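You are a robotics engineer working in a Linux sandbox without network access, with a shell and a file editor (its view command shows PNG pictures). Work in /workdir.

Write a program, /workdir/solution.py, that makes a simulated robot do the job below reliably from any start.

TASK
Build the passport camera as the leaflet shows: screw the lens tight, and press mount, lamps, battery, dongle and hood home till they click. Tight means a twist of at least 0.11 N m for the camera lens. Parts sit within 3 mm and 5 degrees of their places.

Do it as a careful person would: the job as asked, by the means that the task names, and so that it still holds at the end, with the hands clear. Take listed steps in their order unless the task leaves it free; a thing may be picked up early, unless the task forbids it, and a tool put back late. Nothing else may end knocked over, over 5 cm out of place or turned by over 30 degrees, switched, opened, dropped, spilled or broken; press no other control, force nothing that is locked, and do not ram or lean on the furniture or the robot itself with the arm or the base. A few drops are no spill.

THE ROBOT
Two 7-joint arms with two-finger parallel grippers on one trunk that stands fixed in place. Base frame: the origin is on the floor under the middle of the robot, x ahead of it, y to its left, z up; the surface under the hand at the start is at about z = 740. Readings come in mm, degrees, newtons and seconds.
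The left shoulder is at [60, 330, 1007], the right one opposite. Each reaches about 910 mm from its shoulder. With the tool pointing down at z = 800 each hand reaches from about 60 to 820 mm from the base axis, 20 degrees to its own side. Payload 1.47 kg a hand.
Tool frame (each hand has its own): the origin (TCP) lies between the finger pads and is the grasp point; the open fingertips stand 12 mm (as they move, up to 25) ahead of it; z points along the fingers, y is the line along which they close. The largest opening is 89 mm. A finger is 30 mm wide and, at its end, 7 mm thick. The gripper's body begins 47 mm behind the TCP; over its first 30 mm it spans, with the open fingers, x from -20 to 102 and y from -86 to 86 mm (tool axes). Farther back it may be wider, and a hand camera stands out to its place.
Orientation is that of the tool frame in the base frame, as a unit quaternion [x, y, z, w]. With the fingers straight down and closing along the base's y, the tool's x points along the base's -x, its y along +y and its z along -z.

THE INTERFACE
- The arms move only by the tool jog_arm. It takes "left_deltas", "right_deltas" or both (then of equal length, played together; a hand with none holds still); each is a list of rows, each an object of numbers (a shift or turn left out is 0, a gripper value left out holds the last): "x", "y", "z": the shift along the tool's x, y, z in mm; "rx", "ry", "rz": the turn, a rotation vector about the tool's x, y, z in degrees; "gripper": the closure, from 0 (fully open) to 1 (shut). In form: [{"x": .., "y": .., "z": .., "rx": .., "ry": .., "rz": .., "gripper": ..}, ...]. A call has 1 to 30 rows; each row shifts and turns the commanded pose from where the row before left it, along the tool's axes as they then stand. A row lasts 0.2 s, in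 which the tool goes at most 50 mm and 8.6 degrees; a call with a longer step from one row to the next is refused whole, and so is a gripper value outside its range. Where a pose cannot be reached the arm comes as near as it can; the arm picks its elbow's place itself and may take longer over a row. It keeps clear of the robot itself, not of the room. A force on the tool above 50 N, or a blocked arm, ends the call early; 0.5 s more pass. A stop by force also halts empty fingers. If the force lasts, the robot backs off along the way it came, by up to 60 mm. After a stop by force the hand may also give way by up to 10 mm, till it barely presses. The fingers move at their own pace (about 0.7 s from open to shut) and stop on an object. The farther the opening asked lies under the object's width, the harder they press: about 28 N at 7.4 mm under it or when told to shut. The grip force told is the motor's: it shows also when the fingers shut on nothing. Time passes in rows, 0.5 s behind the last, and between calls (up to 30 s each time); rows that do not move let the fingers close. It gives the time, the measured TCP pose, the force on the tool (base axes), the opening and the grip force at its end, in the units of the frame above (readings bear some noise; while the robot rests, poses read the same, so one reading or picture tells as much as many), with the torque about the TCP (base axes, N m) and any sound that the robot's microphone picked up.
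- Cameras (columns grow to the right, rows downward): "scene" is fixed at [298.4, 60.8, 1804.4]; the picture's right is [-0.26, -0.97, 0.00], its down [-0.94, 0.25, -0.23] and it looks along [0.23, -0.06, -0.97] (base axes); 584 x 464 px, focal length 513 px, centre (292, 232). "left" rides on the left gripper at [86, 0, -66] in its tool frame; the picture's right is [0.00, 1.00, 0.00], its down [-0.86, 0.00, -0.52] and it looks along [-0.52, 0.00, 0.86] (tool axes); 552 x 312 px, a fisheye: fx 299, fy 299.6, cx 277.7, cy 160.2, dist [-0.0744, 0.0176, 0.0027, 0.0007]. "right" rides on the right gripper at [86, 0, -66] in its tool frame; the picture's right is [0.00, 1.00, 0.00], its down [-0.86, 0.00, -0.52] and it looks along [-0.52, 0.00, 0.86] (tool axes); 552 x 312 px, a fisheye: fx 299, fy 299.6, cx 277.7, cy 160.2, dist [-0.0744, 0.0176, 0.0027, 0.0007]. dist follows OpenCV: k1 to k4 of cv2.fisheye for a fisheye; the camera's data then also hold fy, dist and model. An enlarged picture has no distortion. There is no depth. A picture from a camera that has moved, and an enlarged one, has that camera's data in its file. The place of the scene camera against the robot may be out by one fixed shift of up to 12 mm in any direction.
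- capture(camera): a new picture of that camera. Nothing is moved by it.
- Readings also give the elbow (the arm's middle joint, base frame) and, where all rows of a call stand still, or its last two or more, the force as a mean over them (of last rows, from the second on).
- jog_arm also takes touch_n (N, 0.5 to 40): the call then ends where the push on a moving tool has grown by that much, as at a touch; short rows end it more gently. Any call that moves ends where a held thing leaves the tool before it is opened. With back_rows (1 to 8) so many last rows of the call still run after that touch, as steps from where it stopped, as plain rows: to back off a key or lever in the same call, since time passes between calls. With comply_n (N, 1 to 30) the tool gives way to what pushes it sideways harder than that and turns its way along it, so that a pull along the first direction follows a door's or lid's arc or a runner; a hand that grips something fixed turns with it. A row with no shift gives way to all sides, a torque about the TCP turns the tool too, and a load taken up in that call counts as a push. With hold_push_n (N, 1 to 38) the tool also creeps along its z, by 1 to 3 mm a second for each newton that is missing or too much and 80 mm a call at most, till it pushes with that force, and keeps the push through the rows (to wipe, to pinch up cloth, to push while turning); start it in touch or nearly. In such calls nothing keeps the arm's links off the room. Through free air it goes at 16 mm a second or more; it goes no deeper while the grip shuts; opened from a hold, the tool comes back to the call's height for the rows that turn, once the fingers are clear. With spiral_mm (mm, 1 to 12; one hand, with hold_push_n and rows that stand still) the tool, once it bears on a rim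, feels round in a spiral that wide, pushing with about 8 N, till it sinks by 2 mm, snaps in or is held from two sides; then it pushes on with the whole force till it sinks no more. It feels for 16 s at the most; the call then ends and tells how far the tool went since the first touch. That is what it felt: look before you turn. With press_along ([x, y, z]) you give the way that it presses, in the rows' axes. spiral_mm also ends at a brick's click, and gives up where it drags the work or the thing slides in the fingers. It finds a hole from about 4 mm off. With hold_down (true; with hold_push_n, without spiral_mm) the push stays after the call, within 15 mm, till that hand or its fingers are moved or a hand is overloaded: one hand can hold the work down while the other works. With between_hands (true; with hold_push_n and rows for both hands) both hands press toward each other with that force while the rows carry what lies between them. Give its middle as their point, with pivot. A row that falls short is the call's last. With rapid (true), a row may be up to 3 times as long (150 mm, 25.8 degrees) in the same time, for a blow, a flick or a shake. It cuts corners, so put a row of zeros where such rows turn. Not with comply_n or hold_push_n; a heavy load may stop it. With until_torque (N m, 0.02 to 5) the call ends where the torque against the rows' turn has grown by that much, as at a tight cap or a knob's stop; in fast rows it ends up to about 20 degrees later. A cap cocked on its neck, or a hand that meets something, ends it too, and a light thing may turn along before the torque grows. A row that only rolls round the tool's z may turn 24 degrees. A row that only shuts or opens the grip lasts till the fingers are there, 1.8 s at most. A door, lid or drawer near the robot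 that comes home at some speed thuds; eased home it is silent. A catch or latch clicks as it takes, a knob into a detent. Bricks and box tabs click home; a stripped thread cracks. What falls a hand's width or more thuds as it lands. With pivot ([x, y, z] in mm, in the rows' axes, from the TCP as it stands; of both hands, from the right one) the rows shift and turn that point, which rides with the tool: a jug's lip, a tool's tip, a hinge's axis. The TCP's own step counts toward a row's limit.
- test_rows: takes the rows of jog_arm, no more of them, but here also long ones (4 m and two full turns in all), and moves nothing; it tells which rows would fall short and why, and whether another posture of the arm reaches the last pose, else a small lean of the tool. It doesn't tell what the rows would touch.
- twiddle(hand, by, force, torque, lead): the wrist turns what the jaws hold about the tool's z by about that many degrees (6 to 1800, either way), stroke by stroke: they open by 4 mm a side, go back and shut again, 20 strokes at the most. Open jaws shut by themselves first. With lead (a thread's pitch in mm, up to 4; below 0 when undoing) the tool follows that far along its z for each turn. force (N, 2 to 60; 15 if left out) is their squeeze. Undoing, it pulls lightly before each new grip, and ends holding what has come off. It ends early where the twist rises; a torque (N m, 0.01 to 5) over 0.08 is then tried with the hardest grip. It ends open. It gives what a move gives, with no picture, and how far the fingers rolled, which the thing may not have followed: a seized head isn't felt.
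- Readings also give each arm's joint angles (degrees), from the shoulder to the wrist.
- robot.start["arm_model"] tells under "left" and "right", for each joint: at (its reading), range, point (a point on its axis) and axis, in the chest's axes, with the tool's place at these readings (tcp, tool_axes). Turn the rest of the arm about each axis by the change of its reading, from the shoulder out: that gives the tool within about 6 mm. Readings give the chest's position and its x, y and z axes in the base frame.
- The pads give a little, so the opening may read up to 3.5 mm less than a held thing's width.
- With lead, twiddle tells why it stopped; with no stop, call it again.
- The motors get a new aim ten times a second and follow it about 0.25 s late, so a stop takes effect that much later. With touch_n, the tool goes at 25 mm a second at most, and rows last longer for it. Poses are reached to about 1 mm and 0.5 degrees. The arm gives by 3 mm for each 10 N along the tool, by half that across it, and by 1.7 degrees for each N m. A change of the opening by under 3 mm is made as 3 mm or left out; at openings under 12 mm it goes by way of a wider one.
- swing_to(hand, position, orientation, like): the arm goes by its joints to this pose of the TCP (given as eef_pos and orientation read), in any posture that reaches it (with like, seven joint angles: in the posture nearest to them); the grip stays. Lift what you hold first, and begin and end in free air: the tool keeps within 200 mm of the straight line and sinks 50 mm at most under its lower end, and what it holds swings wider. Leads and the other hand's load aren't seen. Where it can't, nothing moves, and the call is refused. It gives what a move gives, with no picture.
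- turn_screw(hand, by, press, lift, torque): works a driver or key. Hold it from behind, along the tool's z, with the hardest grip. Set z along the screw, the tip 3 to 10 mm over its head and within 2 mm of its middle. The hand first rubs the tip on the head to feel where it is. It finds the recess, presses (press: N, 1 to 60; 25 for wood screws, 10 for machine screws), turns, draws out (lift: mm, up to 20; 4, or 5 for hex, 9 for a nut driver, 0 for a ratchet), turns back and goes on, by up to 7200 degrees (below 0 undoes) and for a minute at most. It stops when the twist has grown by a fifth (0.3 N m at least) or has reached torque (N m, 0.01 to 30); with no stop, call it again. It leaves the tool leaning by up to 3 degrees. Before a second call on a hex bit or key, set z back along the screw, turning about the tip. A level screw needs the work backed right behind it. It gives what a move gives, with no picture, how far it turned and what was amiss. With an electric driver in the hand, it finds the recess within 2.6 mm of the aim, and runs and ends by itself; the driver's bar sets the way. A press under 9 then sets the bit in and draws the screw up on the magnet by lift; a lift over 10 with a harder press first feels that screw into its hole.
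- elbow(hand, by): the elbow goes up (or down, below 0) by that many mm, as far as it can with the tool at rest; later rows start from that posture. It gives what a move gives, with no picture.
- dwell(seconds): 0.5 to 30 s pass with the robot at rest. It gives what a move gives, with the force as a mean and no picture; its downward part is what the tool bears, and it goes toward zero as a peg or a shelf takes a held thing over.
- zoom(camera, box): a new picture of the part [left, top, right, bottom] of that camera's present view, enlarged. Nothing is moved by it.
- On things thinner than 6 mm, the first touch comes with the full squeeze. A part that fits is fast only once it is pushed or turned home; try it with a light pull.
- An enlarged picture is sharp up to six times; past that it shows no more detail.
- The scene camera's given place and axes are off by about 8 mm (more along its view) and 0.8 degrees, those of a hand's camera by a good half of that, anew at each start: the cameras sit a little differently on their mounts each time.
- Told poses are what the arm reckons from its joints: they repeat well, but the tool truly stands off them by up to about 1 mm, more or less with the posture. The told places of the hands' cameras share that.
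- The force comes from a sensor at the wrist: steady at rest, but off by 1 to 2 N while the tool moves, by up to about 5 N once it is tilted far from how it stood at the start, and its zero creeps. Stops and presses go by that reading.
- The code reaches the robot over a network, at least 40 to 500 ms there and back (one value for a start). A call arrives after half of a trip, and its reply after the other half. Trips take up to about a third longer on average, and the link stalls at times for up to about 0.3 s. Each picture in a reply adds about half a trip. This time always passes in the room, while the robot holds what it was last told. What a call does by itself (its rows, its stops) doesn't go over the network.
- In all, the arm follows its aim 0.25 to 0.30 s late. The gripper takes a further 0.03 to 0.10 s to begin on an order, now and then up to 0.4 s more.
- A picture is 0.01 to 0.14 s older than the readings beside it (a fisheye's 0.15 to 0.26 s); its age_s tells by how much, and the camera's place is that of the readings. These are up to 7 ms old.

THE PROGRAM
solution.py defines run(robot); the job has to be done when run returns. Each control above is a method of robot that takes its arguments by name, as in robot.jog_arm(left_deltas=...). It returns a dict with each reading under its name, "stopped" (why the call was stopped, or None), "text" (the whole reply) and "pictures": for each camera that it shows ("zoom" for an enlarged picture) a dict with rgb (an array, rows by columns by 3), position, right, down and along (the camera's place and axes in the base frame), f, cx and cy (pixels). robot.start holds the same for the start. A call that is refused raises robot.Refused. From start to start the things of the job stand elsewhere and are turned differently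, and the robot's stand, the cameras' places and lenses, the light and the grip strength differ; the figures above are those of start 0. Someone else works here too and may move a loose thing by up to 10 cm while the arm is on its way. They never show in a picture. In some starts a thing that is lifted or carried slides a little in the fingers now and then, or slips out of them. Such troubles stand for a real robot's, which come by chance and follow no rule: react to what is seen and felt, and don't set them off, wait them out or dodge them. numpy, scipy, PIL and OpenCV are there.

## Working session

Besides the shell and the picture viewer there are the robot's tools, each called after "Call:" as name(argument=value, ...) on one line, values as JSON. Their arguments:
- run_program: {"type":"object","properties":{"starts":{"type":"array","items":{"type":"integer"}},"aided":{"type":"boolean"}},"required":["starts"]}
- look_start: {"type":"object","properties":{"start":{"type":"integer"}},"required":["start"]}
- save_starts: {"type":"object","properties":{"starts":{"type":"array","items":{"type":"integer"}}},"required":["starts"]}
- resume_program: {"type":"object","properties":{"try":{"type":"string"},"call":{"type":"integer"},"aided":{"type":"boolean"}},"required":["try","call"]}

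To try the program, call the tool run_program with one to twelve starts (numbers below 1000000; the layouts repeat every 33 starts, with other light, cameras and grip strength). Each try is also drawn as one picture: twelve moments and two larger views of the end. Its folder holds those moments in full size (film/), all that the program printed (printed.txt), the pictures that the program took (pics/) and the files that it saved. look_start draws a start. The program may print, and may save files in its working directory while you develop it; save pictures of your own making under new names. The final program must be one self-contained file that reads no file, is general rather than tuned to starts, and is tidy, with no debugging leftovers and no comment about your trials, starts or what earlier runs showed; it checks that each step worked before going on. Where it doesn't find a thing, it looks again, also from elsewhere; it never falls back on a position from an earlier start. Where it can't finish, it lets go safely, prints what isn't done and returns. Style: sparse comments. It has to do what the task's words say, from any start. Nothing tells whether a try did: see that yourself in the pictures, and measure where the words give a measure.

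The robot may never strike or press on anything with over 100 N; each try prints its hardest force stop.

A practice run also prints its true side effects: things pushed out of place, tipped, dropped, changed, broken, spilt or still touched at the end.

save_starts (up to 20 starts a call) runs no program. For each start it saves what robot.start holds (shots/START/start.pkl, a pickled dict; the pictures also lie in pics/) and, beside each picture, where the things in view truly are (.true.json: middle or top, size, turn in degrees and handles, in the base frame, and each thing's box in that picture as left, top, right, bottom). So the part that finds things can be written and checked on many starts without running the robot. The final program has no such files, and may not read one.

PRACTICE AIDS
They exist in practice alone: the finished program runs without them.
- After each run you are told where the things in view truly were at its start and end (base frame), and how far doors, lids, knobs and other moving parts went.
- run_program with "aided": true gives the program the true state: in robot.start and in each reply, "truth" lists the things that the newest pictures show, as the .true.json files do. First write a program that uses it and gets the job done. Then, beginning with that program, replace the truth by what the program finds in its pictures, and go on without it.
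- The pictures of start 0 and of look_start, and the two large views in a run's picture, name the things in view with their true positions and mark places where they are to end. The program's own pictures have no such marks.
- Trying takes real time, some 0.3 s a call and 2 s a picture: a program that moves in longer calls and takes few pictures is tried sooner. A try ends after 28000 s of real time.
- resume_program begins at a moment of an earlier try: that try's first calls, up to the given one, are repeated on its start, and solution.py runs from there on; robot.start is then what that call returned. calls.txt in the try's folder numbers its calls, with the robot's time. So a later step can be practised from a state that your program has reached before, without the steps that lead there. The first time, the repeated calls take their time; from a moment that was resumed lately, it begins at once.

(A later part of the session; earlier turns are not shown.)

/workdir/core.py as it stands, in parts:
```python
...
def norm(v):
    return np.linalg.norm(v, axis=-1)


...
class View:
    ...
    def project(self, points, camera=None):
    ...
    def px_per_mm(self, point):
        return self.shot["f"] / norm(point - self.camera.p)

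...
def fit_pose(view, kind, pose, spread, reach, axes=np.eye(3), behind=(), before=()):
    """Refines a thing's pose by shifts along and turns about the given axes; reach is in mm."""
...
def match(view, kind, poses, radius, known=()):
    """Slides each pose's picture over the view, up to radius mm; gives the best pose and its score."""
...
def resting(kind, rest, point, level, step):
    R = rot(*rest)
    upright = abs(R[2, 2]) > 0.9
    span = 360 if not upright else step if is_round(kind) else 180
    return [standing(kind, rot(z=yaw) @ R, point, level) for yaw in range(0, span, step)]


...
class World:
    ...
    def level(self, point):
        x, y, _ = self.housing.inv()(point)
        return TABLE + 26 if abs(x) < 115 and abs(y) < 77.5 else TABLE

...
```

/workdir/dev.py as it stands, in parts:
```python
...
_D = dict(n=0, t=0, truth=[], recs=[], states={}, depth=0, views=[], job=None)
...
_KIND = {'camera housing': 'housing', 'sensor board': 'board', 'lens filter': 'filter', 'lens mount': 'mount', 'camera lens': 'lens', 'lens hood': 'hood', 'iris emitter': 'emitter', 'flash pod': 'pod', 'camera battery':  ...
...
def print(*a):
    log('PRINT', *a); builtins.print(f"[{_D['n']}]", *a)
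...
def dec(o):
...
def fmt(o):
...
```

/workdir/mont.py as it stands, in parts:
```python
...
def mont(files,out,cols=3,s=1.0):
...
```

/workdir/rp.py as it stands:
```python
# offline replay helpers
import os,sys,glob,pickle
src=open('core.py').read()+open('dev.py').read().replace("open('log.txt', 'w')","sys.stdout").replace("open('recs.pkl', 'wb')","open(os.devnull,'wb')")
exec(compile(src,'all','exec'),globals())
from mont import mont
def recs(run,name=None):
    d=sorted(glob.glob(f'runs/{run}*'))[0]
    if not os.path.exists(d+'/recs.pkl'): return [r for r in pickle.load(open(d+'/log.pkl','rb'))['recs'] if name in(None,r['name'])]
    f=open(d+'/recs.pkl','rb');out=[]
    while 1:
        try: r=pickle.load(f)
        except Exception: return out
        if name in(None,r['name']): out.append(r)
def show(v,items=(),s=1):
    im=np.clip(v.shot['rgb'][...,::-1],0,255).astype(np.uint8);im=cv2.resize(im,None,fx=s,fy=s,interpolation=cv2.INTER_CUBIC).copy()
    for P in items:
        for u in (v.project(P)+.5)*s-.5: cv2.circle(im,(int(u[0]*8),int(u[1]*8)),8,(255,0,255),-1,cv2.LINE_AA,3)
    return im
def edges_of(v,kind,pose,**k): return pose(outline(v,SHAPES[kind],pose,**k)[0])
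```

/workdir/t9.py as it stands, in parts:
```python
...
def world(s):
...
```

```bash
cd /workdir && for d in runs/0[01]* runs/020*; do [ -f $d/log.txt ] && grep -H -B3 "left the tool" $d/log.txt | cut -c1-220; done | head -90; grep -h "side effects" -r runs/*/printed.txt | sort | uniq -c | head
```

```text
runs/012_start3/log.txt-  #303 661s L jog_arm 0.0 => <665.3,157.5,883.1 y-15 p0> w39.9 F[-0.1, 0.0, 0.3] 
runs/012_start3/log.txt-  #304 664s L jog_arm 0.0 => <665.9,157.1,863.8 y-15 p0> w39.9 F[-0.6, 0.2, 0.3] stopped in row 16 (left hand): TOUCH
runs/012_start3/log.txt-  #305 666s L jog_arm 0.0 => <665.3,156.9,862.6 y-15 p1> w36.8 F[-3.6, 0.3, 20.3] heard: snap
runs/012_start3/log.txt:  #306 668s L jog_arm 0.0 => <665.4,157.7,862.8 y-15 p0> w39.7 F[-0.3, 0.4, 0.9] stopped in row 5 (left hand): the held thing left the tool; the commanded pose is now the measured one
runs/014_start1/log.txt-        M [0.0, 0.34, 0.36] j7 -50.7
runs/014_start1/log.txt-  #349 695s R jog_arm 3r hold_push_n=12 => <624.8,40.9,803.0 y91 p0> w41.3 F[-1.9, -5.3, 12.7] 
runs/014_start1/log.txt-        M [0.01, 0.41, 0.68] j7 -48.7
runs/014_start1/log.txt:  #350 696s R jog_arm 3r hold_push_n=12 => <624.9,40.9,803.5 y91 p0> w41.3 F[0.9, 0.0, 1.4]  3 : the held thing left the tool
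runs/017_start7/log.txt-  #67 127s L jog_arm 19r touch_n=4.00 => <709.1,10.2,813.9 y-15 p14> w19.2 F[-1.0, 0.2, 0.7] 18 : TOUCH
runs/017_start7/log.txt-  #68 128s L jog_arm 5r hold_push_n=20 => <708.8,9.8,812.7 y-15 p15> w20.0 F[-1.7, 0.1, 18.4] 
runs/017_start7/log.txt-  #69 131s L jog_arm 5r hold_push_n=30 => <708.0,9.8,810.7 y-15 p15> w15.7 F[-6.0, 1.9, 31.3] heard: snap
runs/017_start7/log.txt:  #70 133s L jog_arm 5r hold_push_n=2 => <708.5,8.7,812.0 y-15 p14> w18.9 F[-0.7, -0.2, 0.8] 5 : the held thing left the tool
runs/018_start10/log.txt-  -> (Plan(2.5 r <550.5,-179.5,773.3 y30 p0> w18.9 o33 -> <475.7,17.6,766.0 yaw15.0 z1.000>) True)  cpu2.3
runs/018_start10/log.txt- insert( R <475.7,17.6,766.0 yaw15.0 z1.000> (12.43 42.43 26))
runs/018_start10/log.txt-  !! MOVED flash pod [551.0, -180.0, 750.0] yaw-143.0 -> [523.0, -125.0, 753.0] yaw-135.0 tilt36
runs/018_start10/log.txt:  #222 396s R jog_arm 13r => <509.8,-70.9,823.8 y38 p0> w0.0 F[-0.1, 0.5, -0.2] 9 : the held thing left the tool
--
runs/018_start10/log.txt-  -> (Plan(3.0 r <380.8,-159.3,771.8 y0 p0> w52 o66 -> <402.0,4.2,766.0 yaw19.4 z1.000>) True) 
runs/018_start10/log.txt- insert( R <402.0,4.2,766.0 yaw19.4 z1.000> (88.00 30.00 26))
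runs/018_start10/log.txt-  !! MOVED camera battery [381.0, -160.0, 751.0] yaw-180.0 -> [393.0, -170.0, 751.0] yaw151.0 tilt0
runs/018_start10/log.txt:  #438 809s R jog_arm 12r => <382.9,-146.6,825.0 y1 p0> w8.6 F[0.0, 0.3, -0.1] 6 : the held thing left the tool
runs/018_start5/log.txt-  #422 920s L jog_arm 5r hold_push_n=24 => <560.7,15.8,863.9 y-45 p1> w38.4 F[-2.3, 1.7, 25.7] 
runs/018_start5/log.txt-  #423 922s L jog_arm 5r hold_push_n=28 => <560.5,16.4,863.1 y-45 p1> w38.7 F[-2.3, 1.3, 28.8] heard: snap
runs/018_start5/log.txt-  #424 924s L jog_arm 5r hold_push_n=2 => <560.6,15.8,863.8 y-45 p0> w36.4 F[-0.2, -0.8, 3.1] 
runs/018_start5/log.txt:  #425 925s L jog_arm 5r => <561.1,16.6,872.5 y-45 p0> w40.4 F[-1.0, -0.2, 0.0] 2 : the held thing left the tool
runs/019_start10/log.txt-  -> (Plan(3.7 l <681.5,474.7,763.8 y39 p0> w52 o66 -> <502.6,71.6,770.0 yaw-160.5 z1.000>) True) 
runs/019_start10/log.txt- insert( L <502.6,71.6,770.0 yaw-160.5 z1.000> (-30.00 0.00 30))
runs/019_start10/log.txt-  !! MOVED lens mount [681.0, 473.0, 747.0] yaw39.0 -> [622.0, 324.0, 753.0] yaw32.0 tilt10
runs/019_start10/log.txt:  #61 98s L jog_arm 20r => <595.9,280.7,817.9 y30 p0> w42.9 F[0.4, 0.1, 0.3] 12 : the held thing left the tool
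--
runs/019_start10/log.txt-  -> (Plan(2.3 r <640.6,-265.0,773.1 y15 p0> w18.9 o33 -> <558.0,92.1,766.0 yaw30.0 z1.000>) True)  cpu2.1
runs/019_start10/log.txt- insert( R <558.0,92.1,766.0 yaw30.0 z1.000> (-90.00 0.00 26))
runs/019_start10/log.txt-  !! MOVED iris emitter [503.0, -153.0, 750.0] yaw81.0 -> [594.0, -91.0, 750.0] yaw-6.0 tilt0
runs/019_start10/log.txt:  #213 417s R jog_arm 18r => <586.4,-29.5,825.5 y35 p-0> w11.3 F[0.2, 0.0, 0.0]  13 : the held thing left the tool
runs/019_start11/log.txt-  -> (Plan(8.8 r <659.0,-155.9,766.7 y-4 p0> w18.6 o33 -> <408.0,-140.0,746.0 yaw90.0 z-0.000>) False)  cpu1.5
runs/019_start11/log.txt- set_down( R <408.0,-140.0,746.0 yaw90.0 z-0.000>)
runs/019_start11/log.txt-  !! MOVED signing dongle [649.0, -156.0, 746.0] yaw85.0 -> [427.0, -140.0, 746.0] yaw93.0 tilt90
runs/019_start11/log.txt:  #381 710s R jog_arm 14r => <440.5,-139.9,795.7 y-0 p0> w10.8 F[0.3, -0.2, 0.1] 14 : the held thing left the tool
--
runs/019_start11/log.txt-  #484 993s L jog_arm 5r hold_push_n=18 => <668.0,122.1,863.5 y-0 p1> w36.8 F[0.1, -1.3, 18.3] 
runs/019_start11/log.txt-  #485 994s L jog_arm 5r hold_push_n=24 => <668.3,121.9,862.4 y-0 p1> w37.6 F[-0.2, -1.3, 23.9] heard: snap
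runs/019_start11/log.txt-  #486 996s L jog_arm 5r hold_push_n=2 => <668.8,121.6,862.9 y-0 p0> w36.0 F[1.5, -2.1, 3.4] 
runs/019_start11/log.txt:  #487 997s L jog_arm 5r => <667.9,123.2,875.3 y-0 p-0> w39.6 F[0.0, -0.5, 0.1] 3 : the held thing left the tool
runs/019_start8/log.txt-  #423 836s L jog_arm 5r hold_push_n=5 => <462.2,20.8,864.2 y-30 p0> w39.5 F[0.2, -0.1, 5.1] 
runs/019_start8/log.txt-  #424 838s L jog_arm 5r hold_push_n=10 => <462.5,20.8,864.0 y-30 p0> w40.2 F[-0.7, 0.4, 10.9] 
runs/019_start8/log.txt-  #425 840s L jog_arm 5r hold_push_n=18 => <461.4,20.0,863.0 y-30 p1> w38.1 F[-1.2, 0.2, 18.3] heard: snap
runs/019_start8/log.txt:  #426 842s L jog_arm 5r hold_push_n=2 => <460.6,21.7,863.1 y-30 p0> w40.2 F[0.1, 0.4, 1.0] 5 : the held thing left the tool
runs/020_start12/log.txt-  #421 837s R jog_arm 5r hold_push_n=18 => <700.0,-48.1,865.0 y0 p15> w40.9 F[0.5, 0.3, 15.2] 
runs/020_start12/log.txt-  #422 839s R jog_arm 5r hold_push_n=24 => <699.8,-47.5,859.4 y0 p16> w38.0 F[0.7, -0.4, 19.0] heard: snap
runs/020_start12/log.txt-  #423 841s R jog_arm 5r hold_push_n=2 => <699.7,-47.1,860.5 y0 p15> w36.4 F[-0.3, 0.3, 4.5] 
runs/020_start12/log.txt:  #424 842s R jog_arm 5r => <699.7,-47.6,881.2 y0 p14> w40.0 F[-0.2, 0.2, -0.2] 4 : the held thing left the tool
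--
runs/020_start12/log.txt-  #470 935s R jog_arm 5r hold_push_n=18 => <699.1,-50.6,863.6 y0 p8> w37.3 F[0.3, -1.7, 17.5] 
runs/020_start12/log.txt-  #471 937s R jog_arm 5r hold_push_n=24 => <699.5,-51.0,862.3 y0 p9> w38.9 F[-1.1, -3.1, 24.6] heard: snap
runs/020_start12/log.txt-  #472 938s R jog_arm 5r hold_push_n=28 => <699.4,-50.7,862.0 y0 p9> w39.6 F[-1.2, -4.3, 29.5] 
runs/020_start12/log.txt:  #473 940s R jog_arm 5r hold_push_n=32 => <698.1,-48.0,852.1 y0 p9> w43.2 F[-1.1, 0.4, 3.0] 5 : the held thing left the tool
--
runs/020_start12/log.txt-  #476 946s R jog_arm 5r hold_push_n=38 => <698.3,-48.8,821.8 y0 p11> w70.7 F[-4.7, -0.5, 9.4]  5 : the arm was blocked
runs/020_start12/log.txt-  #477 948s R jog_arm 5r hold_push_n=2 => <699.1,-48.4,829.2 y0 p11> w66.4 F[-4.5, -1.3, 7.8] 
runs/020_start12/log.txt-  !! MOVED lens hood [689.0, -49.0, 827.0] yaw90.0 -> [696.0, -49.0, 830.0] yaw89.0 tilt8
runs/020_start12/log.txt:  #478 949s R jog_arm 5r => <699.3,-47.9,849.5 y0 p10> w36.7 F[-1.2, 1.7, -0.9]  5 : the held thing left the tool
--
runs/020_start12/log.txt-  #583 1163s R jog_arm 5r hold_push_n=38 => <697.3,-46.8,821.6 y-0 p9> w70.4 F[-2.6, -0.2, 8.6]  5 : the arm was blocked
runs/020_start12/log.txt-  #584 1165s R jog_arm 5r hold_push_n=38 => <698.2,-47.6,817.0 y-0 p10> w72.4 F[1.1, 3.4, 30.0] 
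runs/020_start12/log.txt-  #585 1166s R jog_arm 5r hold_push_n=2 => <697.8,-47.8,820.8 y-0 p9> w70.4 F[-4.6, 1.0, 8.9] 
runs/020_start12/log.txt:  #586 1169s R jog_arm 5r => <696.7,-48.7,844.1 y-0 p9> w38.0 F[-3.0, -0.3, 2.8]  5 : the held thing left the tool
runs/020_start13/log.txt-  -> (Plan(2.9 r <479.7,215.6,774.9 y60 p7> w18.9 o33 -> <614.9,119.3,766.0 yaw-0.0 z1.000>) True) 
runs/020_start13/log.txt- insert( R <614.9,119.3,766.0 yaw-0.0 z1.000> (12.43 -42.43 26))
runs/020_start13/log.txt-  !! MOVED flash pod [455.0, 163.0, 750.0] yaw-7.0 -> [491.0, 124.0, 750.0] yaw95.0 tilt0
runs/020_start13/log.txt:  #252 456s R jog_arm 17r => <521.8,183.8,863.2 y60 p7> w10.9 F[0.5, -0.8, -0.2] heard: thud | 8 : the held thing left the tool
runs/020_start15/log.txt-  #412 855s L jog_arm 5r hold_push_n=10 => <606.2,77.9,863.5 y-15 p0> w40.9 F[-0.4, 0.8, 10.4] 
runs/020_start15/log.txt-  #413 857s L jog_arm 5r hold_push_n=18 => <605.6,77.7,862.7 y-15 p1> w37.3 F[-0.9, 0.8, 17.9] heard: snap
runs/020_start15/log.txt-  #414 859s L jog_arm 5r hold_push_n=2 => <605.8,77.5,863.0 y-15 p0> w36.4 F[0.9, 0.1, 3.0] 
runs/020_start15/log.txt:  #415 860s L jog_arm 5r => <605.0,77.7,876.2 y-15 p-0> w40.0 F[-0.1, 0.5, 0.2] 3 : the held thing left the tool
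runs/020_start16/log.txt-  #431 848s L jog_arm 5r hold_push_n=18 => <641.1,-69.3,864.2 y-30 p15> w38.1 F[-1.5, -2.1, 15.6] 
runs/020_start16/log.txt-  #432 849s L jog_arm 5r hold_push_n=24 => <642.4,-67.3,863.3 y-30 p16> w38.4 F[-2.6, -2.3, 24.0] 
runs/020_start16/log.txt-  #433 851s L jog_arm 5r hold_push_n=28 => <642.4,-67.0,863.0 y-30 p16> w39.3 F[-1.8, -3.2, 28.6] 
runs/020_start16/log.txt:  #434 854s L jog_arm 5r hold_push_n=32 => <638.0,-61.4,842.7 y-30 p15> w38.1 F[-1.9, 0.9, 2.5] heard: pop |  5 : the held thing left the tool
runs/020_start16/log.txt:  #435 854s L jog_arm 5r hold_push_n=35 => <637.7,-61.3,842.3 y-30 p15> w41.1 F[-1.2, 0.4, 0.8]  1 : the held thing left the tool
runs/020_start16/log.txt-  #436 856s L jog_arm 5r hold_push_n=38 => <638.3,-62.5,840.8 y-30 p16> w41.1 F[-9.4, 6.4, 30.5] heard: snap | 
runs/020_start16/log.txt-  #437 858s L jog_arm 5r hold_push_n=38 => <638.4,-62.8,840.5 y-30 p16> w42.0 F[-17.4, 12.0, 44.5] 
runs/020_start16/log.txt-  #438 860s L jog_arm 5r hold_push_n=2 => <640.7,-63.8,842.0 y-30 p14> w41.1 F[-9.5, 7.0, 11.7] 
runs/020_start16/log.txt:  #439 861s L jog_arm 5r => <641.9,-65.7,862.0 y-30 p15> w40.5 F[-1.0, 1.3, 3.0]  5 : the held thing left the tool
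runs/020_start18/log.txt-  #396 938s L jog_arm 5r hold_push_n=24 => <698.7,123.6,863.1 y-30 p1> w37.5 F[-4.1, 1.1, 26.7] 
runs/020_start18/log.txt-  #397 940s L jog_arm 5r hold_push_n=28 => <698.2,124.2,862.4 y-30 p1> w38.1 F[-2.0, 0.6, 29.6] heard: snap
runs/020_start18/log.txt-  #398 942s L jog_arm 5r hold_push_n=2 => <699.2,124.1,863.3 y-30 p0> w35.9 F[-1.8, -1.2, 4.6] 
runs/020_start18/log.txt:  #399 944s L jog_arm 5r => <699.7,125.6,875.4 y-30 p-0> w40.0 F[-0.2, 0.2, 0.1] 3 : the held thing left the tool
runs/020_start19/log.txt-  #477 1057s L jog_arm 5r hold_push_n=18 => <653.5,119.7,863.2 y-30 p1> w40.7 F[-1.0, 0.6, 19.1] 
runs/020_start19/log.txt-  #478 1059s L jog_arm 5r hold_push_n=24 => <653.0,120.0,862.4 y-30 p1> w38.5 F[0.2, 0.1, 23.9] heard: snap
runs/020_start19/log.txt-  #479 1061s L jog_arm 5r hold_push_n=2 => <653.4,120.0,862.9 y-30 p0> w37.4 F[1.2, -0.1, 3.5] 
```

```bash
cd /workdir && sed -n 595,720p runs/022_start13/log.txt | grep -v "capture\|fit housing\|g89" | cut -c1-230; echo; sed -n 120,290p runs/022_start13/log.txt | grep -v "capture\|fit housing\|g89" | cut -c1-230
```

```text
  -> None housing <654.1,141.3,740.0 yaw-76.9 z1.000> loose don(515,-290):0.74 hoo(835,443):0.70 emi(511,111):0.66 emi(737,-85):0.61 fil(483,-50):0.46 pod(458,163):0.74 pod(457,40):0.71 len(433,405):0.20 pod(673,-262):0.68 pod(623
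 ==== INSTALL filter [-30.   0.  38.] after call 299
 take( filter<482.8,-54.8,752.0 yaw180.0 z0.000> (-30.00 0.00 38))
   choose -> (None True) 
  #300 598s R jog_arm 19r g40 => <481.3,-49.2,841.2 y15 p0> w40.5 F[0.7, -0.2, -0.1] 
  examine( R filter<482.8,-54.8,752.0 yaw180.0 z0.000>)
   #301 598s R zoom  box=(209 78 354 223) =>  
   -> None filter<488.6,-58.0,752.0 yaw-80.9 z0.000>TRUE [618.0, 425.0, 745.0] yaw-165.0 tilt180 z[740.0, 750.0]
   choose -> (None True) 
   choose -> (None True) 
  drag( filter<488.6,-58.0,752.0 yaw-80.9 z0.000>)
   #302 600s R jog_arm 6r g0 => <483.0,-58.8,804.0 y15 p0> w0.0 F[0.6, 0.0, 0.1] 
   #303 603s R jog_arm 22r touch_n=4.00 => <483.0,-58.6,786.2 y15 p0> w0.0 F[0.7, 0.0, 0.5] 11 : TOUCH
   !! MOVED camera battery [486.0, -64.0, 751.0] yaw6.0 -> [472.0, -28.0, 751.0] yaw6.0 tilt0
   #304 606s R jog_arm 12r hold_push_n=4 => <468.7,-21.8,786.3 y15 p0> w0.0 F[0.8, -1.7, 5.3] 
   #305 608s R jog_arm 5r => <467.1,-21.7,818.7 y15 p0> w0.0 F[0.5, -0.1, -0.2] 
  SETBACK in take: there was no room to take the filter
 PRINT Looking again: there was no room to take the filter
 empty_hands()
  #306 610s R jog_arm 5r => <467.5,-22.2,843.6 y15 p-0> w0.0 F[0.8, 0.0, -0.4] 
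 prepare()
 survey()
  park( R)
   #307 615s R jog_arm 24r => <330.1,-530.1,959.5 y-30 p-0> w0.0 F[0.2, 0.0, 0.0] 
  -> None housing <654.1,141.1,740.0 yaw-76.9 z1.000> loose don(515,-290):0.82 hoo(835,442):0.69 emi(738,-86):0.64 emi(515,110):0.57 fil(618,425):0.53 bat(433,403):0.48 pod(670,-262):0.89 pod(823,-222):0.65 pod(456,162):0.63 pod(6
 ==== INSTALL filter [-30.   0.  38.] after call 321
 take( filter<618.4,425.0,740.0 yaw0.0 z1.000> (-30.00 0.00 38))
   choose -> (Plan(3.5 l <618.4,425.0,768.3 y15 p0> w24 o38 -> <647.3,170.3,778.0 yaw-30.0 z1.000>) True) 
  #322 643s L jog_arm 19r g38 => <617.2,423.8,817.8 y15 p-0> w38.1 F[0.0, 0.5, -0.6] 
  examine( L filter<618.4,425.0,740.0 yaw0.0 z1.000>)
   #323 643s L zoom  box=(201 92 345 236) =>  
   -> None filter<618.8,424.8,739.9 yaw-0.0 z1.000>TRUE [618.0, 425.0, 745.0] yaw-165.0 tilt180 z[740.0, 750.0]
   choose -> (Plan(2.9 l <618.8,424.8,768.2 y15 p0> w24 o38 -> <647.3,170.3,778.0 yaw-30.0 z1.000>) True) 
  #324 644s L jog_arm 2r g38 => <618.7,423.9,818.3 y15 p-0> w38.1 F[0.0, 0.6, -0.9] 
  #325 648s L jog_arm 14r touch_n=5 => <618.8,423.4,768.6 y15 p-0> w38.1 F[0.1, 0.6, -0.6] 
  #326 649s L jog_arm 1r g16 => <618.8,423.3,768.8 y15 p-0> w24.0 F[0.2, 0.5, -0.8] 
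  -> (Plan(2.9 l <618.8,424.8,768.2 y15 p0> w24 o38 -> <647.3,170.3,778.0 yaw-30.0 z1.000>) True) 
 insert( L <647.3,170.3,778.0 yaw-30.0 z1.000> (-30.00 0.00 38))
  #327 652s L jog_arm 15r => <646.6,169.8,824.6 y-15 p0> w24.0 F[0.1, 0.6, -0.5] 
  sight( L (-30.00 0.00 38))
   #328 652s L zoom  box=(143 81 403 312) =>  
   fit filter moved [ 0.2 -0.1 -0.1] turn [ 0.1  0.2 -0. ] share 0.77
   fit mount moved [-0.2  0.1 -0. ] turn [-0.  0.  0.] share 0.78
   -> <646.3,170.3,777.3 yaw-30.0 z1.000> hold <0.6,0.0,28.9 y15 p0> at <647.1,169.4,795.7 yaw-30.0 z1.000> TRUE [647.0, 170.0, 801.0] yaw165.0 tilt180 z[796.0, 806.0] housing <653.3,141.0,740.0 yaw-76.8 z1.000> TRUE [653.0, 141.0
  #329 654s L jog_arm 2r => <645.0,169.9,820.1 y-15 p0> w24.0 F[0.0, 0.7, -0.7] 
  #330 656s L jog_arm 12r touch_n=4.00 => <645.9,169.5,809.4 y-15 p0> w24.0 F[0.0, 0.6, -0.2] 10 : TOUCH
  #331 658s L jog_arm 5r hold_push_n=5 => <645.7,169.7,809.3 y-15 p1> w24.0 F[0.6, 0.2, 5.5] 
  #332 660s L jog_arm 5r hold_push_n=8 => <645.7,169.7,809.3 y-15 p1> w24.0 F[-1.3, 0.7, 9.0] 
  #333 661s L jog_arm 5r hold_push_n=2 => <645.8,169.7,809.3 y-15 p0> w24.0 F[0.5, -0.1, 2.2] 
 #334 662s L jog_arm 1r g31 => <645.6,169.7,808.8 y-15 p0> w30.8 F[0.3, 1.3, 2.1] 
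 #335 664s L jog_arm 5r => <645.0,169.5,830.1 y-15 p0> w30.4 F[0.0, 0.7, -0.7] 
 press( filter (-30.00 0.00 38))
  #336 665s L jog_arm 2r => <644.9,169.5,837.2 y-15 p0> w30.4 F[0.2, 0.6, -0.8] 
  #337 667s L jog_arm 3r g0 => <647.2,170.3,837.3 y-15 p0> w0.0 F[0.2, 0.7, -0.6] 
  #338 667s L zoom  box=(120 26 430 312) =>  
  #339 668s L jog_arm 2r => <646.5,170.2,823.7 y-15 p-0> w0.0 F[0.1, 0.6, -0.6] 
  #340 670s L jog_arm 12r touch_n=4.00 => <646.9,169.7,812.5 y-15 p-0> w0.0 F[-0.1, 0.5, 0.1] 10 : TOUCH
  #341 672s L jog_arm 5r hold_push_n=5 => <646.7,169.9,812.5 y-15 p0> w0.0 F[1.0, 0.3, 5.5] 
  #342 674s L jog_arm 5r hold_push_n=2 => <646.8,169.9,812.5 y-15 p0> w0.0 F[0.3, 0.2, 2.2] 
  #343 675s L jog_arm 5r => <646.0,170.4,835.6 y-15 p-0> w0.0 F[0.1, 0.4, -0.9] 
  -> 0 
 ==== DONE filter TRUE [646.0, 171.0, 783.0] yaw165.0 tilt180 z[778.0, 788.0] want [646.6 170.2 778. ] TRUE [653.0, 141.0, 760.0] yaw-77.0 tilt0 z[740.0, 781.0]
 ==== INSTALL pod [-30.  60.  26.] after call 343
 take( pod<831.5,-217.2,749.5 yaw-60.0 z0.000> (-30.00 60.00 26))
   choose -> (None True) 
  park( L)
   #344 681s L jog_arm 23r => <331.1,532.1,958.4 y30 p0> w0.0 F[0.3, 0.4, -0.8] 
   #345 682s L jog_arm 2r => <330.3,529.3,959.8 y30 p0> w0.0 F[0.1, 0.4, -0.7] 
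  #346 688s R jog_arm 25r g40 => <828.0,-222.1,842.5 y0 p22> w40.5 F[-0.3, -0.4, 0.5] 
  examine( R pod<831.5,-217.2,749.5 yaw-60.0 z0.000>)
   #347 688s R zoom  box=(217 148 342 273) =>  
   -> None pod<819.5,-223.9,740.1 yaw0.0 z1.000>TRUE [819.0, -224.0, 750.0] yaw163.0 tilt0 z[740.0, 761.0]
   choose -> (Plan(5.0 r <815.8,-223.9,777.2 y0 p38> w18.9 o33 -> <705.1,183.9,766.0 yaw30.0 z1.000>) True) 
  #348 690s R jog_arm 7r g33 => <816.2,-223.9,827.6 y-0 p38> w32.5 F[-0.8, -0.8, 0.7] 
  examine( R pod<819.5,-223.9,740.1 yaw0.0 z1.000>)
   #349 690s R zoom  box=(213 174 346 307) =>  
   -> None pod<819.3,-224.5,740.1 yaw-0.0 z1.000>TRUE [819.0, -224.0, 750.0] yaw163.0 tilt0 z[740.0, 761.0]
   choose -> (Plan(5.0 r <815.6,-224.5,777.1 y0 p38> w18.9 o33 -> <705.1,183.9,766.0 yaw30.0 z1.000>) True) 
  #350 692s R jog_arm 3r g33 => <816.2,-223.9,827.7 y-0 p38> w32.5 F[-0.7, -0.8, 0.9] 
  #351 695s R jog_arm 14r touch_n=5 => <814.8,-224.1,777.4 y-0 p38> w32.5 F[-0.8, -0.5, 0.4] 
  #352 696s R jog_arm 1r g11 => <814.8,-224.1,777.6 y-0 p38> w18.9 F[-0.7, -0.4, 0.6] 
  -> (Plan(5.0 r <815.6,-224.5,777.1 y0 p38> w18.9 o33 -> <705.1,183.9,766.0 yaw30.0 z1.000>) True) 
 insert( R <705.1,183.9,766.0 yaw30.0 z1.000> (-30.00 60.00 26))
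  #353 702s R jog_arm 21r => <700.0,181.4,829.7 y30 p38> w18.9 F[-0.6, -0.9, 0.4] 
  sight( R (-30.00 60.00 26))

 PRINT Looking again: the part slipped out of the fingers
 empty_hands()
  #66 116s L jog_arm 5r => <647.1,171.2,837.9 y-77 p3> w43.5 F[-0.2, 0.0, -0.2] 
 prepare()
 survey()
  #67 119s L jog_arm 10r => <647.5,171.1,1079.9 y-77 p3> w43.5 F[-0.2, -0.1, -0.3] 
  -> None housing <654.1,141.4,740.0 yaw-76.9 z1.000> loose don(514,-291):0.77 hoo(835,443):0.70 emi(515,112):0.66 emi(735,-88):0.65 len(435,402):0.50 boa(658,180):0.50 mou(501,219):0.50 fil(676,412):0.49 bat(485,-65):0.39 pod(671
 ==== INSTALL board [-30.   0.  26.] after call 81
 take( board<657.7,179.8,776.0 yaw120.0 z1.000> (-30.00 0.00 26))
   choose -> (Plan(5.1 l <657.7,179.8,796.4 y-60 p0> w52 o66 -> <647.2,170.6,766.0 yaw103.1 z1.000>) True) 
  #82 147s L jog_arm 22r g66 => <657.9,179.7,846.5 y-60 p-0> w65.6 F[0.0, 0.1, -0.4] 
  examine( L board<657.7,179.8,776.0 yaw120.0 z1.000>)
   #83 147s L zoom  box=(178 72 374 268) =>  
   -> None board<658.0,175.3,774.8 yaw107.6 z0.952>TRUE [656.0, 178.0, 779.0] yaw-72.0 tilt18 z[766.0, 793.0]
   choose -> (Plan(12.5 l <658.0,175.9,791.5 y18 p7> w52 o66 -> <380.0,100.0,740.1 yaw60.0 z1.000>) False) 
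  #84 152s L jog_arm 16r g66 => <658.7,176.2,841.7 y18 p7> w65.6 F[-0.1, 0.0, -0.3] 
  examine( L board<658.0,175.3,774.8 yaw107.6 z0.952>)
   #85 152s L zoom  box=(179 90 372 284) =>  
   -> None board<657.0,176.6,773.5 yaw108.0 z0.956>TRUE [656.0, 178.0, 779.0] yaw-72.0 tilt18 z[766.0, 793.0]
   choose -> (Plan(11.0 l <656.9,176.8,793.2 y-72 p22> w52 o59 -> <647.2,170.6,766.0 yaw103.1 z1.000>) True) 
  #86 157s L jog_arm 17r g59 => <656.7,176.6,843.1 y-72 p22> w58.8 F[-0.2, 0.0, -0.3] 
  examine( L board<657.0,176.6,773.5 yaw108.0 z0.956>)
   #87 157s L zoom  box=(183 119 367 303) =>  
   -> None board<657.3,175.6,775.6 yaw107.7 z0.950>TRUE [656.0, 178.0, 779.0] yaw-72.0 tilt18 z[766.0, 793.0]
   choose -> (None True) 
   choose -> (None True) 
  drag( board<657.3,175.6,775.6 yaw107.7 z0.950>)
   #88 161s L jog_arm 9r g0 => <657.3,176.6,828.7 y-45 p-0> w0.0 F[-0.2, 0.0, -0.3] 
   #89 164s L jog_arm 21r touch_n=4.00 => <657.5,176.7,811.7 y-45 p-0> w0.0 F[-0.4, 0.2, 0.2] 12 : TOUCH
   !! MOVED sensor board [656.0, 178.0, 779.0] yaw-72.0 -> [652.0, 175.0, 782.0] yaw-75.0 tilt24
   #90 167s L jog_arm 12r hold_push_n=4 => <624.8,149.4,795.2 y-45 p0> w0.0 F[-0.2, -0.1, -0.3] 
   #91 169s L jog_arm 5r => <624.9,149.2,830.4 y-45 p0> w0.0 F[-0.2, -0.1, -0.5] 
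  SETBACK in take: there was no room to take the board
 PRINT Looking again: there was no room to take the board
 empty_hands()
  #92 171s L jog_arm 5r => <624.8,149.4,855.2 y-45 p0> w0.0 F[-0.2, -0.2, -0.4] 
 prepare()
 survey()
  park( L)
   #100 187s L jog_arm 25r => <329.9,530.2,959.5 y30 p0> w88.7 F[-0.1, 0.1, -0.2] 
  -> None housing <654.1,141.3,740.0 yaw-76.9 z1.000> loose emi(736,-87):0.80 emi(514,111):0.77 hoo(835,442):0.65 don(515,-290):0.58 mou(502,219):0.44 bat(486,-64):0.40 pod(457,41):0.89 fil(675,412):0.35 pod(456,165):0.82 pod(626,
 ==== INSTALL board [-30.   0.  26.] after call 107
 take( board<655.5,177.2,776.0 yaw90.0 z1.000> (-30.00 0.00 26))
   choose -> (Plan(4.9 l <655.5,177.2,799.4 y0 p0> w52 o66 -> <647.3,170.5,766.0 yaw103.1 z1.000>) True) 
  park( R)
   #108 205s R jog_arm 25r => <329.9,-529.8,960.6 y-30 p0> w88.7 F[0.2, 0.0, 0.0] 
  #109 210s L jog_arm 22r g66 => <655.4,177.1,849.4 y0 p0> w66.0 F[0.0, 0.0, -0.2] 
  examine( L board<655.5,177.2,776.0 yaw90.0 z1.000>)
   #110 210s L zoom  box=(178 71 372 264) =>  
   -> None board<655.2,175.7,773.7 yaw101.6 z0.949>TRUE [654.0, 178.0, 780.0] yaw-78.0 tilt18 z[766.0, 793.0]
   choose -> (None True) 
   choose -> (None True) 
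  drag( board<655.2,175.7,773.7 yaw101.6 z0.949>)
   #111 213s L jog_arm 3r g0 => <654.6,175.9,826.8 y-0 p0> w0.0 F[0.1, 0.0, -0.3] 
   #112 216s L jog_arm 21r touch_n=4.00 => <655.3,176.0,811.9 y-0 p0> w0.0 F[-0.3, 0.4, 0.4] 10 : TOUCH
   !! MOVED sensor board [655.0, 178.0, 779.0] yaw-78.0 -> [648.0, 167.0, 780.0] yaw-99.0 tilt19
   #113 219s L jog_arm 12r hold_push_n=4 => <625.4,147.9,806.2 y-0 p0> w0.0 F[-0.1, 0.0, -0.3] 
   #114 220s L jog_arm 5r => <626.4,147.8,841.4 y-0 p0> w0.0 F[-0.2, 0.2, -0.4] 
  SETBACK in take: there was no room to take the board
 PRINT Looking again: there was no room to take the board
 empty_hands()
  #115 222s L jog_arm 5r => <625.9,148.2,866.6 y-0 p0> w0.0 F[-0.2, 0.1, -0.3] 
 prepare()
 survey()
  park( L)
   #123 237s L jog_arm 22r => <329.1,529.6,960.5 y30 p0> w88.7 F[0.0, 0.2, -0.1] 
  -> None housing <654.4,141.5,740.0 yaw-76.8 z1.000> loose don(515,-290):0.86 hoo(836,444):0.76 emi(736,-88):0.70 emi(513,113):0.69 mou(501,218):0.55 fil(675,412):0.49 boa(648,168):0.45 len(433,403):0.41 pod(670,-262):0.87 pod(45
 ==== INSTALL board [-30.   0.  26.] after call 130
 take( board<647.9,168.1,776.0 yaw90.0 z1.000> (-30.00 0.00 26))
   choose -> (Plan(4.8 l <647.9,168.1,796.4 y0 p0> w52 o66 -> <647.5,170.7,766.0 yaw103.2 z1.000>) True) 
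  park( R)
   #131 256s R jog_arm 22r => <329.7,-529.6,960.5 y-30 p0> w88.7 F[0.0, -0.1, 0.1] 
  #132 261s L jog_arm 23r g66 => <646.9,168.2,846.3 y-0 p-0> w65.6 F[0.2, -0.1, 0.1] 
  examine( L board<647.9,168.1,776.0 yaw90.0 z1.000>)
   #133 261s L zoom  box=(176 70 373 267) =>  
   -> None board<649.5,167.6,772.4 yaw80.8 z0.947>TRUE [648.0, 167.0, 780.0] yaw-99.0 tilt19 z[766.0, 793.0]
   choose -> (None True) 
   choose -> (None True) 
  drag( board<649.5,167.6,772.4 yaw80.8 z0.947>)
   #134 263s L jog_arm 3r g0 => <648.8,167.8,825.2 y-0 p-0> w0.0 F[-0.1, 0.3, -0.2] 
   #135 266s L jog_arm 21r touch_n=4.00 => <648.9,167.8,812.0 y-0 p-0> w0.0 F[-0.9, 0.6, 2.0] 10 : TOUCH
   !! MOVED sensor board [647.0, 167.0, 780.0] yaw-100.0 -> [654.0, 177.0, 772.0] yaw-99.0 tilt0
   #136 269s L jog_arm 12r hold_push_n=4 => <660.5,206.0,799.5 y-0 p-0> w0.0 F[-0.1, 0.2, -0.3] 
   #137 271s L jog_arm 5r => <660.0,206.0,834.2 y-0 p-0> w0.0 F[-0.1, 0.4, -0.2] 
  SETBACK in take: there was no room to take the board
 PRINT Looking again: there was no room to take the board
 empty_hands()
  #138 272s L jog_arm 5r => <660.8,205.7,858.7 y-0 p-0> w0.0 F[-0.1, 0.3, -0.2] 
 prepare()
 survey()
```

```bash
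cd /workdir && cat mont.py t22.py && cat > t23.py <<'E'
exec(open('rp.py').read())
ims=[]
for run in ('022_start0','022_start12','022_start13','022_start16'):
    for r in recs(run,'examine'):
        a=dec(r['args']); t=a[1]
        c=[x for x in r['truth'] if _KIND.get(x['name'])==t.kind]
        x=min(c,key=lambda x:norm(np.array(x['centre'])-t.middle))
        if x['tilt']>20 and t.kind in('pod','emitter','filter') and norm(np.array(x['centre'])-t.middle)<30:
            v=dec(r['views'])[0]; im=show(v); im=cv2.resize(im,(250,250)); cv2.putText(im,f"{run[9:]}#{r['n']} t{x['tilt']} y{x['yaw']}",(2,14),0,0.5,(0,0,255),1); ims.append(im)
builtins.print(len(ims))
ims=ims[:30]
while len(ims)%6: ims.append(ims[0]*0)
cv2.imwrite('pics/m.png',np.vstack([np.hstack(ims[i:i+6]) for i in range(0,len(ims),6)]))
E
python t23.py
```

```text
import sys,cv2,numpy as np
def mont(files,out,cols=3,s=1.0):
    ims=[cv2.imread(f) if isinstance(f,str) else f for f in files]
    ims=[cv2.resize(i,None,fx=s,fy=s,interpolation=cv2.INTER_AREA if s<1 else cv2.INTER_CUBIC) for i in ims]
    h=max(i.shape[0] for i in ims);w=max(i.shape[1] for i in ims)
    rows=(len(ims)+cols-1)//cols
    M=np.zeros((rows*h,cols*w,3),np.uint8)
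    for k,i in enumerate(ims):
        M[k//cols*h:k//cols*h+i.shape[0],k%cols*w:k%cols*w+i.shape[1]]=i
    cv2.imwrite(out,M)
if __name__=='__main__':
    mont(sys.argv[4:],sys.argv[1],int(sys.argv[2]),float(sys.argv[3]))
exec(open('rp.py').read())
import collections,time
_D['live']=False
out=collections.defaultdict(list)
for d in sorted(sum([glob.glob(f'runs/{a}*') for a in sys.argv[1:]],[])):
    if not os.path.exists(d+'/log.pkl'): continue
    for r in recs(d[5:],'examine'):
        job=dec(r['job']);th=dec(r['args'][1]);view=dec(r['views'][0]);world=job.world;kind=th.kind
        t0=time.process_time()
        c=[x for x in r['truth_after'] if _KIND.get(x['name'])==kind]
        tr=min(c,key=lambda x:norm(x['centre']-th.middle)) if c else None
        try: world.locate(view,th)
        except Setback as e: builtins.print(d[5:],r['n'],e,tr and (round(norm(tr['centre']-th.middle)),tr['tilt'])); continue
        P=th.pose(POINTS[kind]);e=(P.max(0)+P.min(0))/2-tr['centre']
        tilt=np.degrees(np.arccos(np.clip(th.pose.R[2,2],-1,1)))
        out[kind].append((norm(e[:2]),abs(e[2]),time.process_time()-t0))
        if norm(e)>2.6 or abs(tilt-tr['tilt'])>2 or tr['tilt'] not in (0,90): builtins.print(d[5:],r['n'],kind,'err',e,f"tilt {tilt:.1f} true",tr['tilt'])
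for k,v in out.items():
    v=np.array(v);builtins.print(k,len(v),*[' '.join(f"{x:.2f}" for x in np.percentile(v[:,i],[50,90,100]))+' |' for i in range(3)])
37
```

View /workdir/pics/m.png

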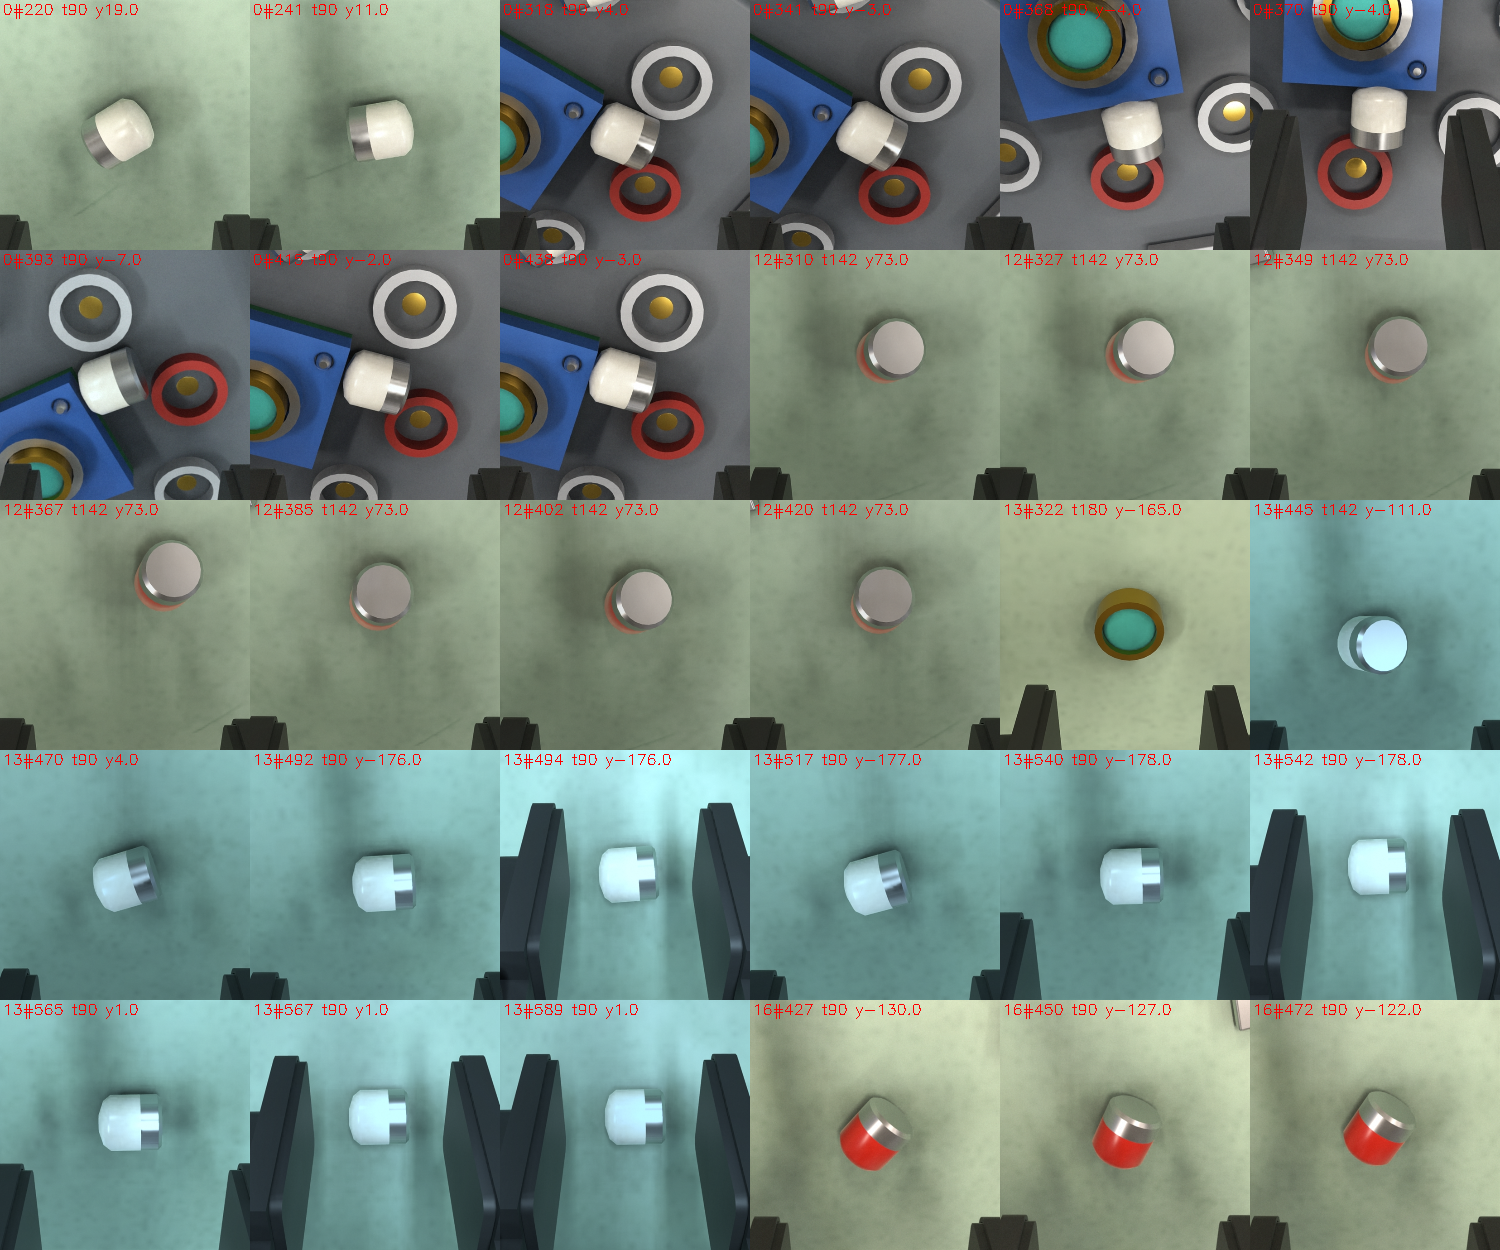

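```bash
cd /workdir && cat > t24.py <<'E'
exec(open('rp.py').read())
_D['live']=False
ims=[]
for run,n in (('022_start13',494),('022_start0',370),('022_start16',427),('022_start13',445)):
    r=[r for r in recs(run,'examine') if r['n']==n][0]
    t=dec(r['args'])[1]; v=dec(r['views'])[0]; job=dec(r['job'])
    c=[x for x in r['truth_after'] if _KIND.get(x['name'])==t.kind]; x=min(c,key=lambda x:norm(np.array(x['centre'])-t.middle))
    lvl=job.world.level(t.middle)
    p,s=match(v,t.kind,resting(t.kind,(x['tilt'],0),np.array(x['centre']),lvl,8),10)
    p,sh=fit_pose(v,t.kind,p,[2,2,.3,0,0,4],2.5); builtins.print(x,fmt(p),s,sh,v.size)
    im=show(v,[edges_of(v,t.kind,p)],3); u=(v.project(p([0,0,10]))*3).astype(int); k=int(v.px_per_mm(p.p)*3*17)
    ims.append(cv2.resize(im[u[1]-k:u[1]+k,u[0]-k:u[0]+k],(500,500)))
mont(ims,'pics/m.png',2)
E
python t24.py
```

```text
{'name': 'flash pod', 'centre': [751.0, -295.0, 750.0], 'size': [19.0, 19.0, 20.0], 'yaw': -176.0, 'tilt': 90, 'foot_top_z': [740.0, 759.0]} <752.0,-304.4,749.5 yaw-176.0 z-0.000> 0.7627768687174351 0.9047619047619048 [552 552]
{'name': 'flash pod', 'centre': [626.0, 14.0, 775.0], 'size': [19.0, 19.0, 20.0], 'yaw': -4.0, 'tilt': 90, 'foot_top_z': [762.0, 789.0]} <625.3,3.9,775.5 yaw176.4 z0.000> 0.9026777963789683 0.5227272727272727 [552 552]
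{'name': 'iris emitter', 'centre': [664.0, -293.0, 750.0], 'size': [19.0, 19.0, 20.0], 'yaw': -130.0, 'tilt': 90, 'foot_top_z': [738.0, 761.0]} <672.5,-299.6,749.5 yaw-128.4 z-0.000> 0.9178457916881365 0.8214285714285714 [552 552]
{'name': 'flash pod', 'centre': [704.0, -265.0, 751.0], 'size': [19.0, 19.0, 20.0], 'yaw': -111.0, 'tilt': 142, 'foot_top_z': [735.0, 767.0]} <696.2,-273.8,759.1 y128 p0> 0.6555691468741527 0.32142857142857145 [552 552]
```

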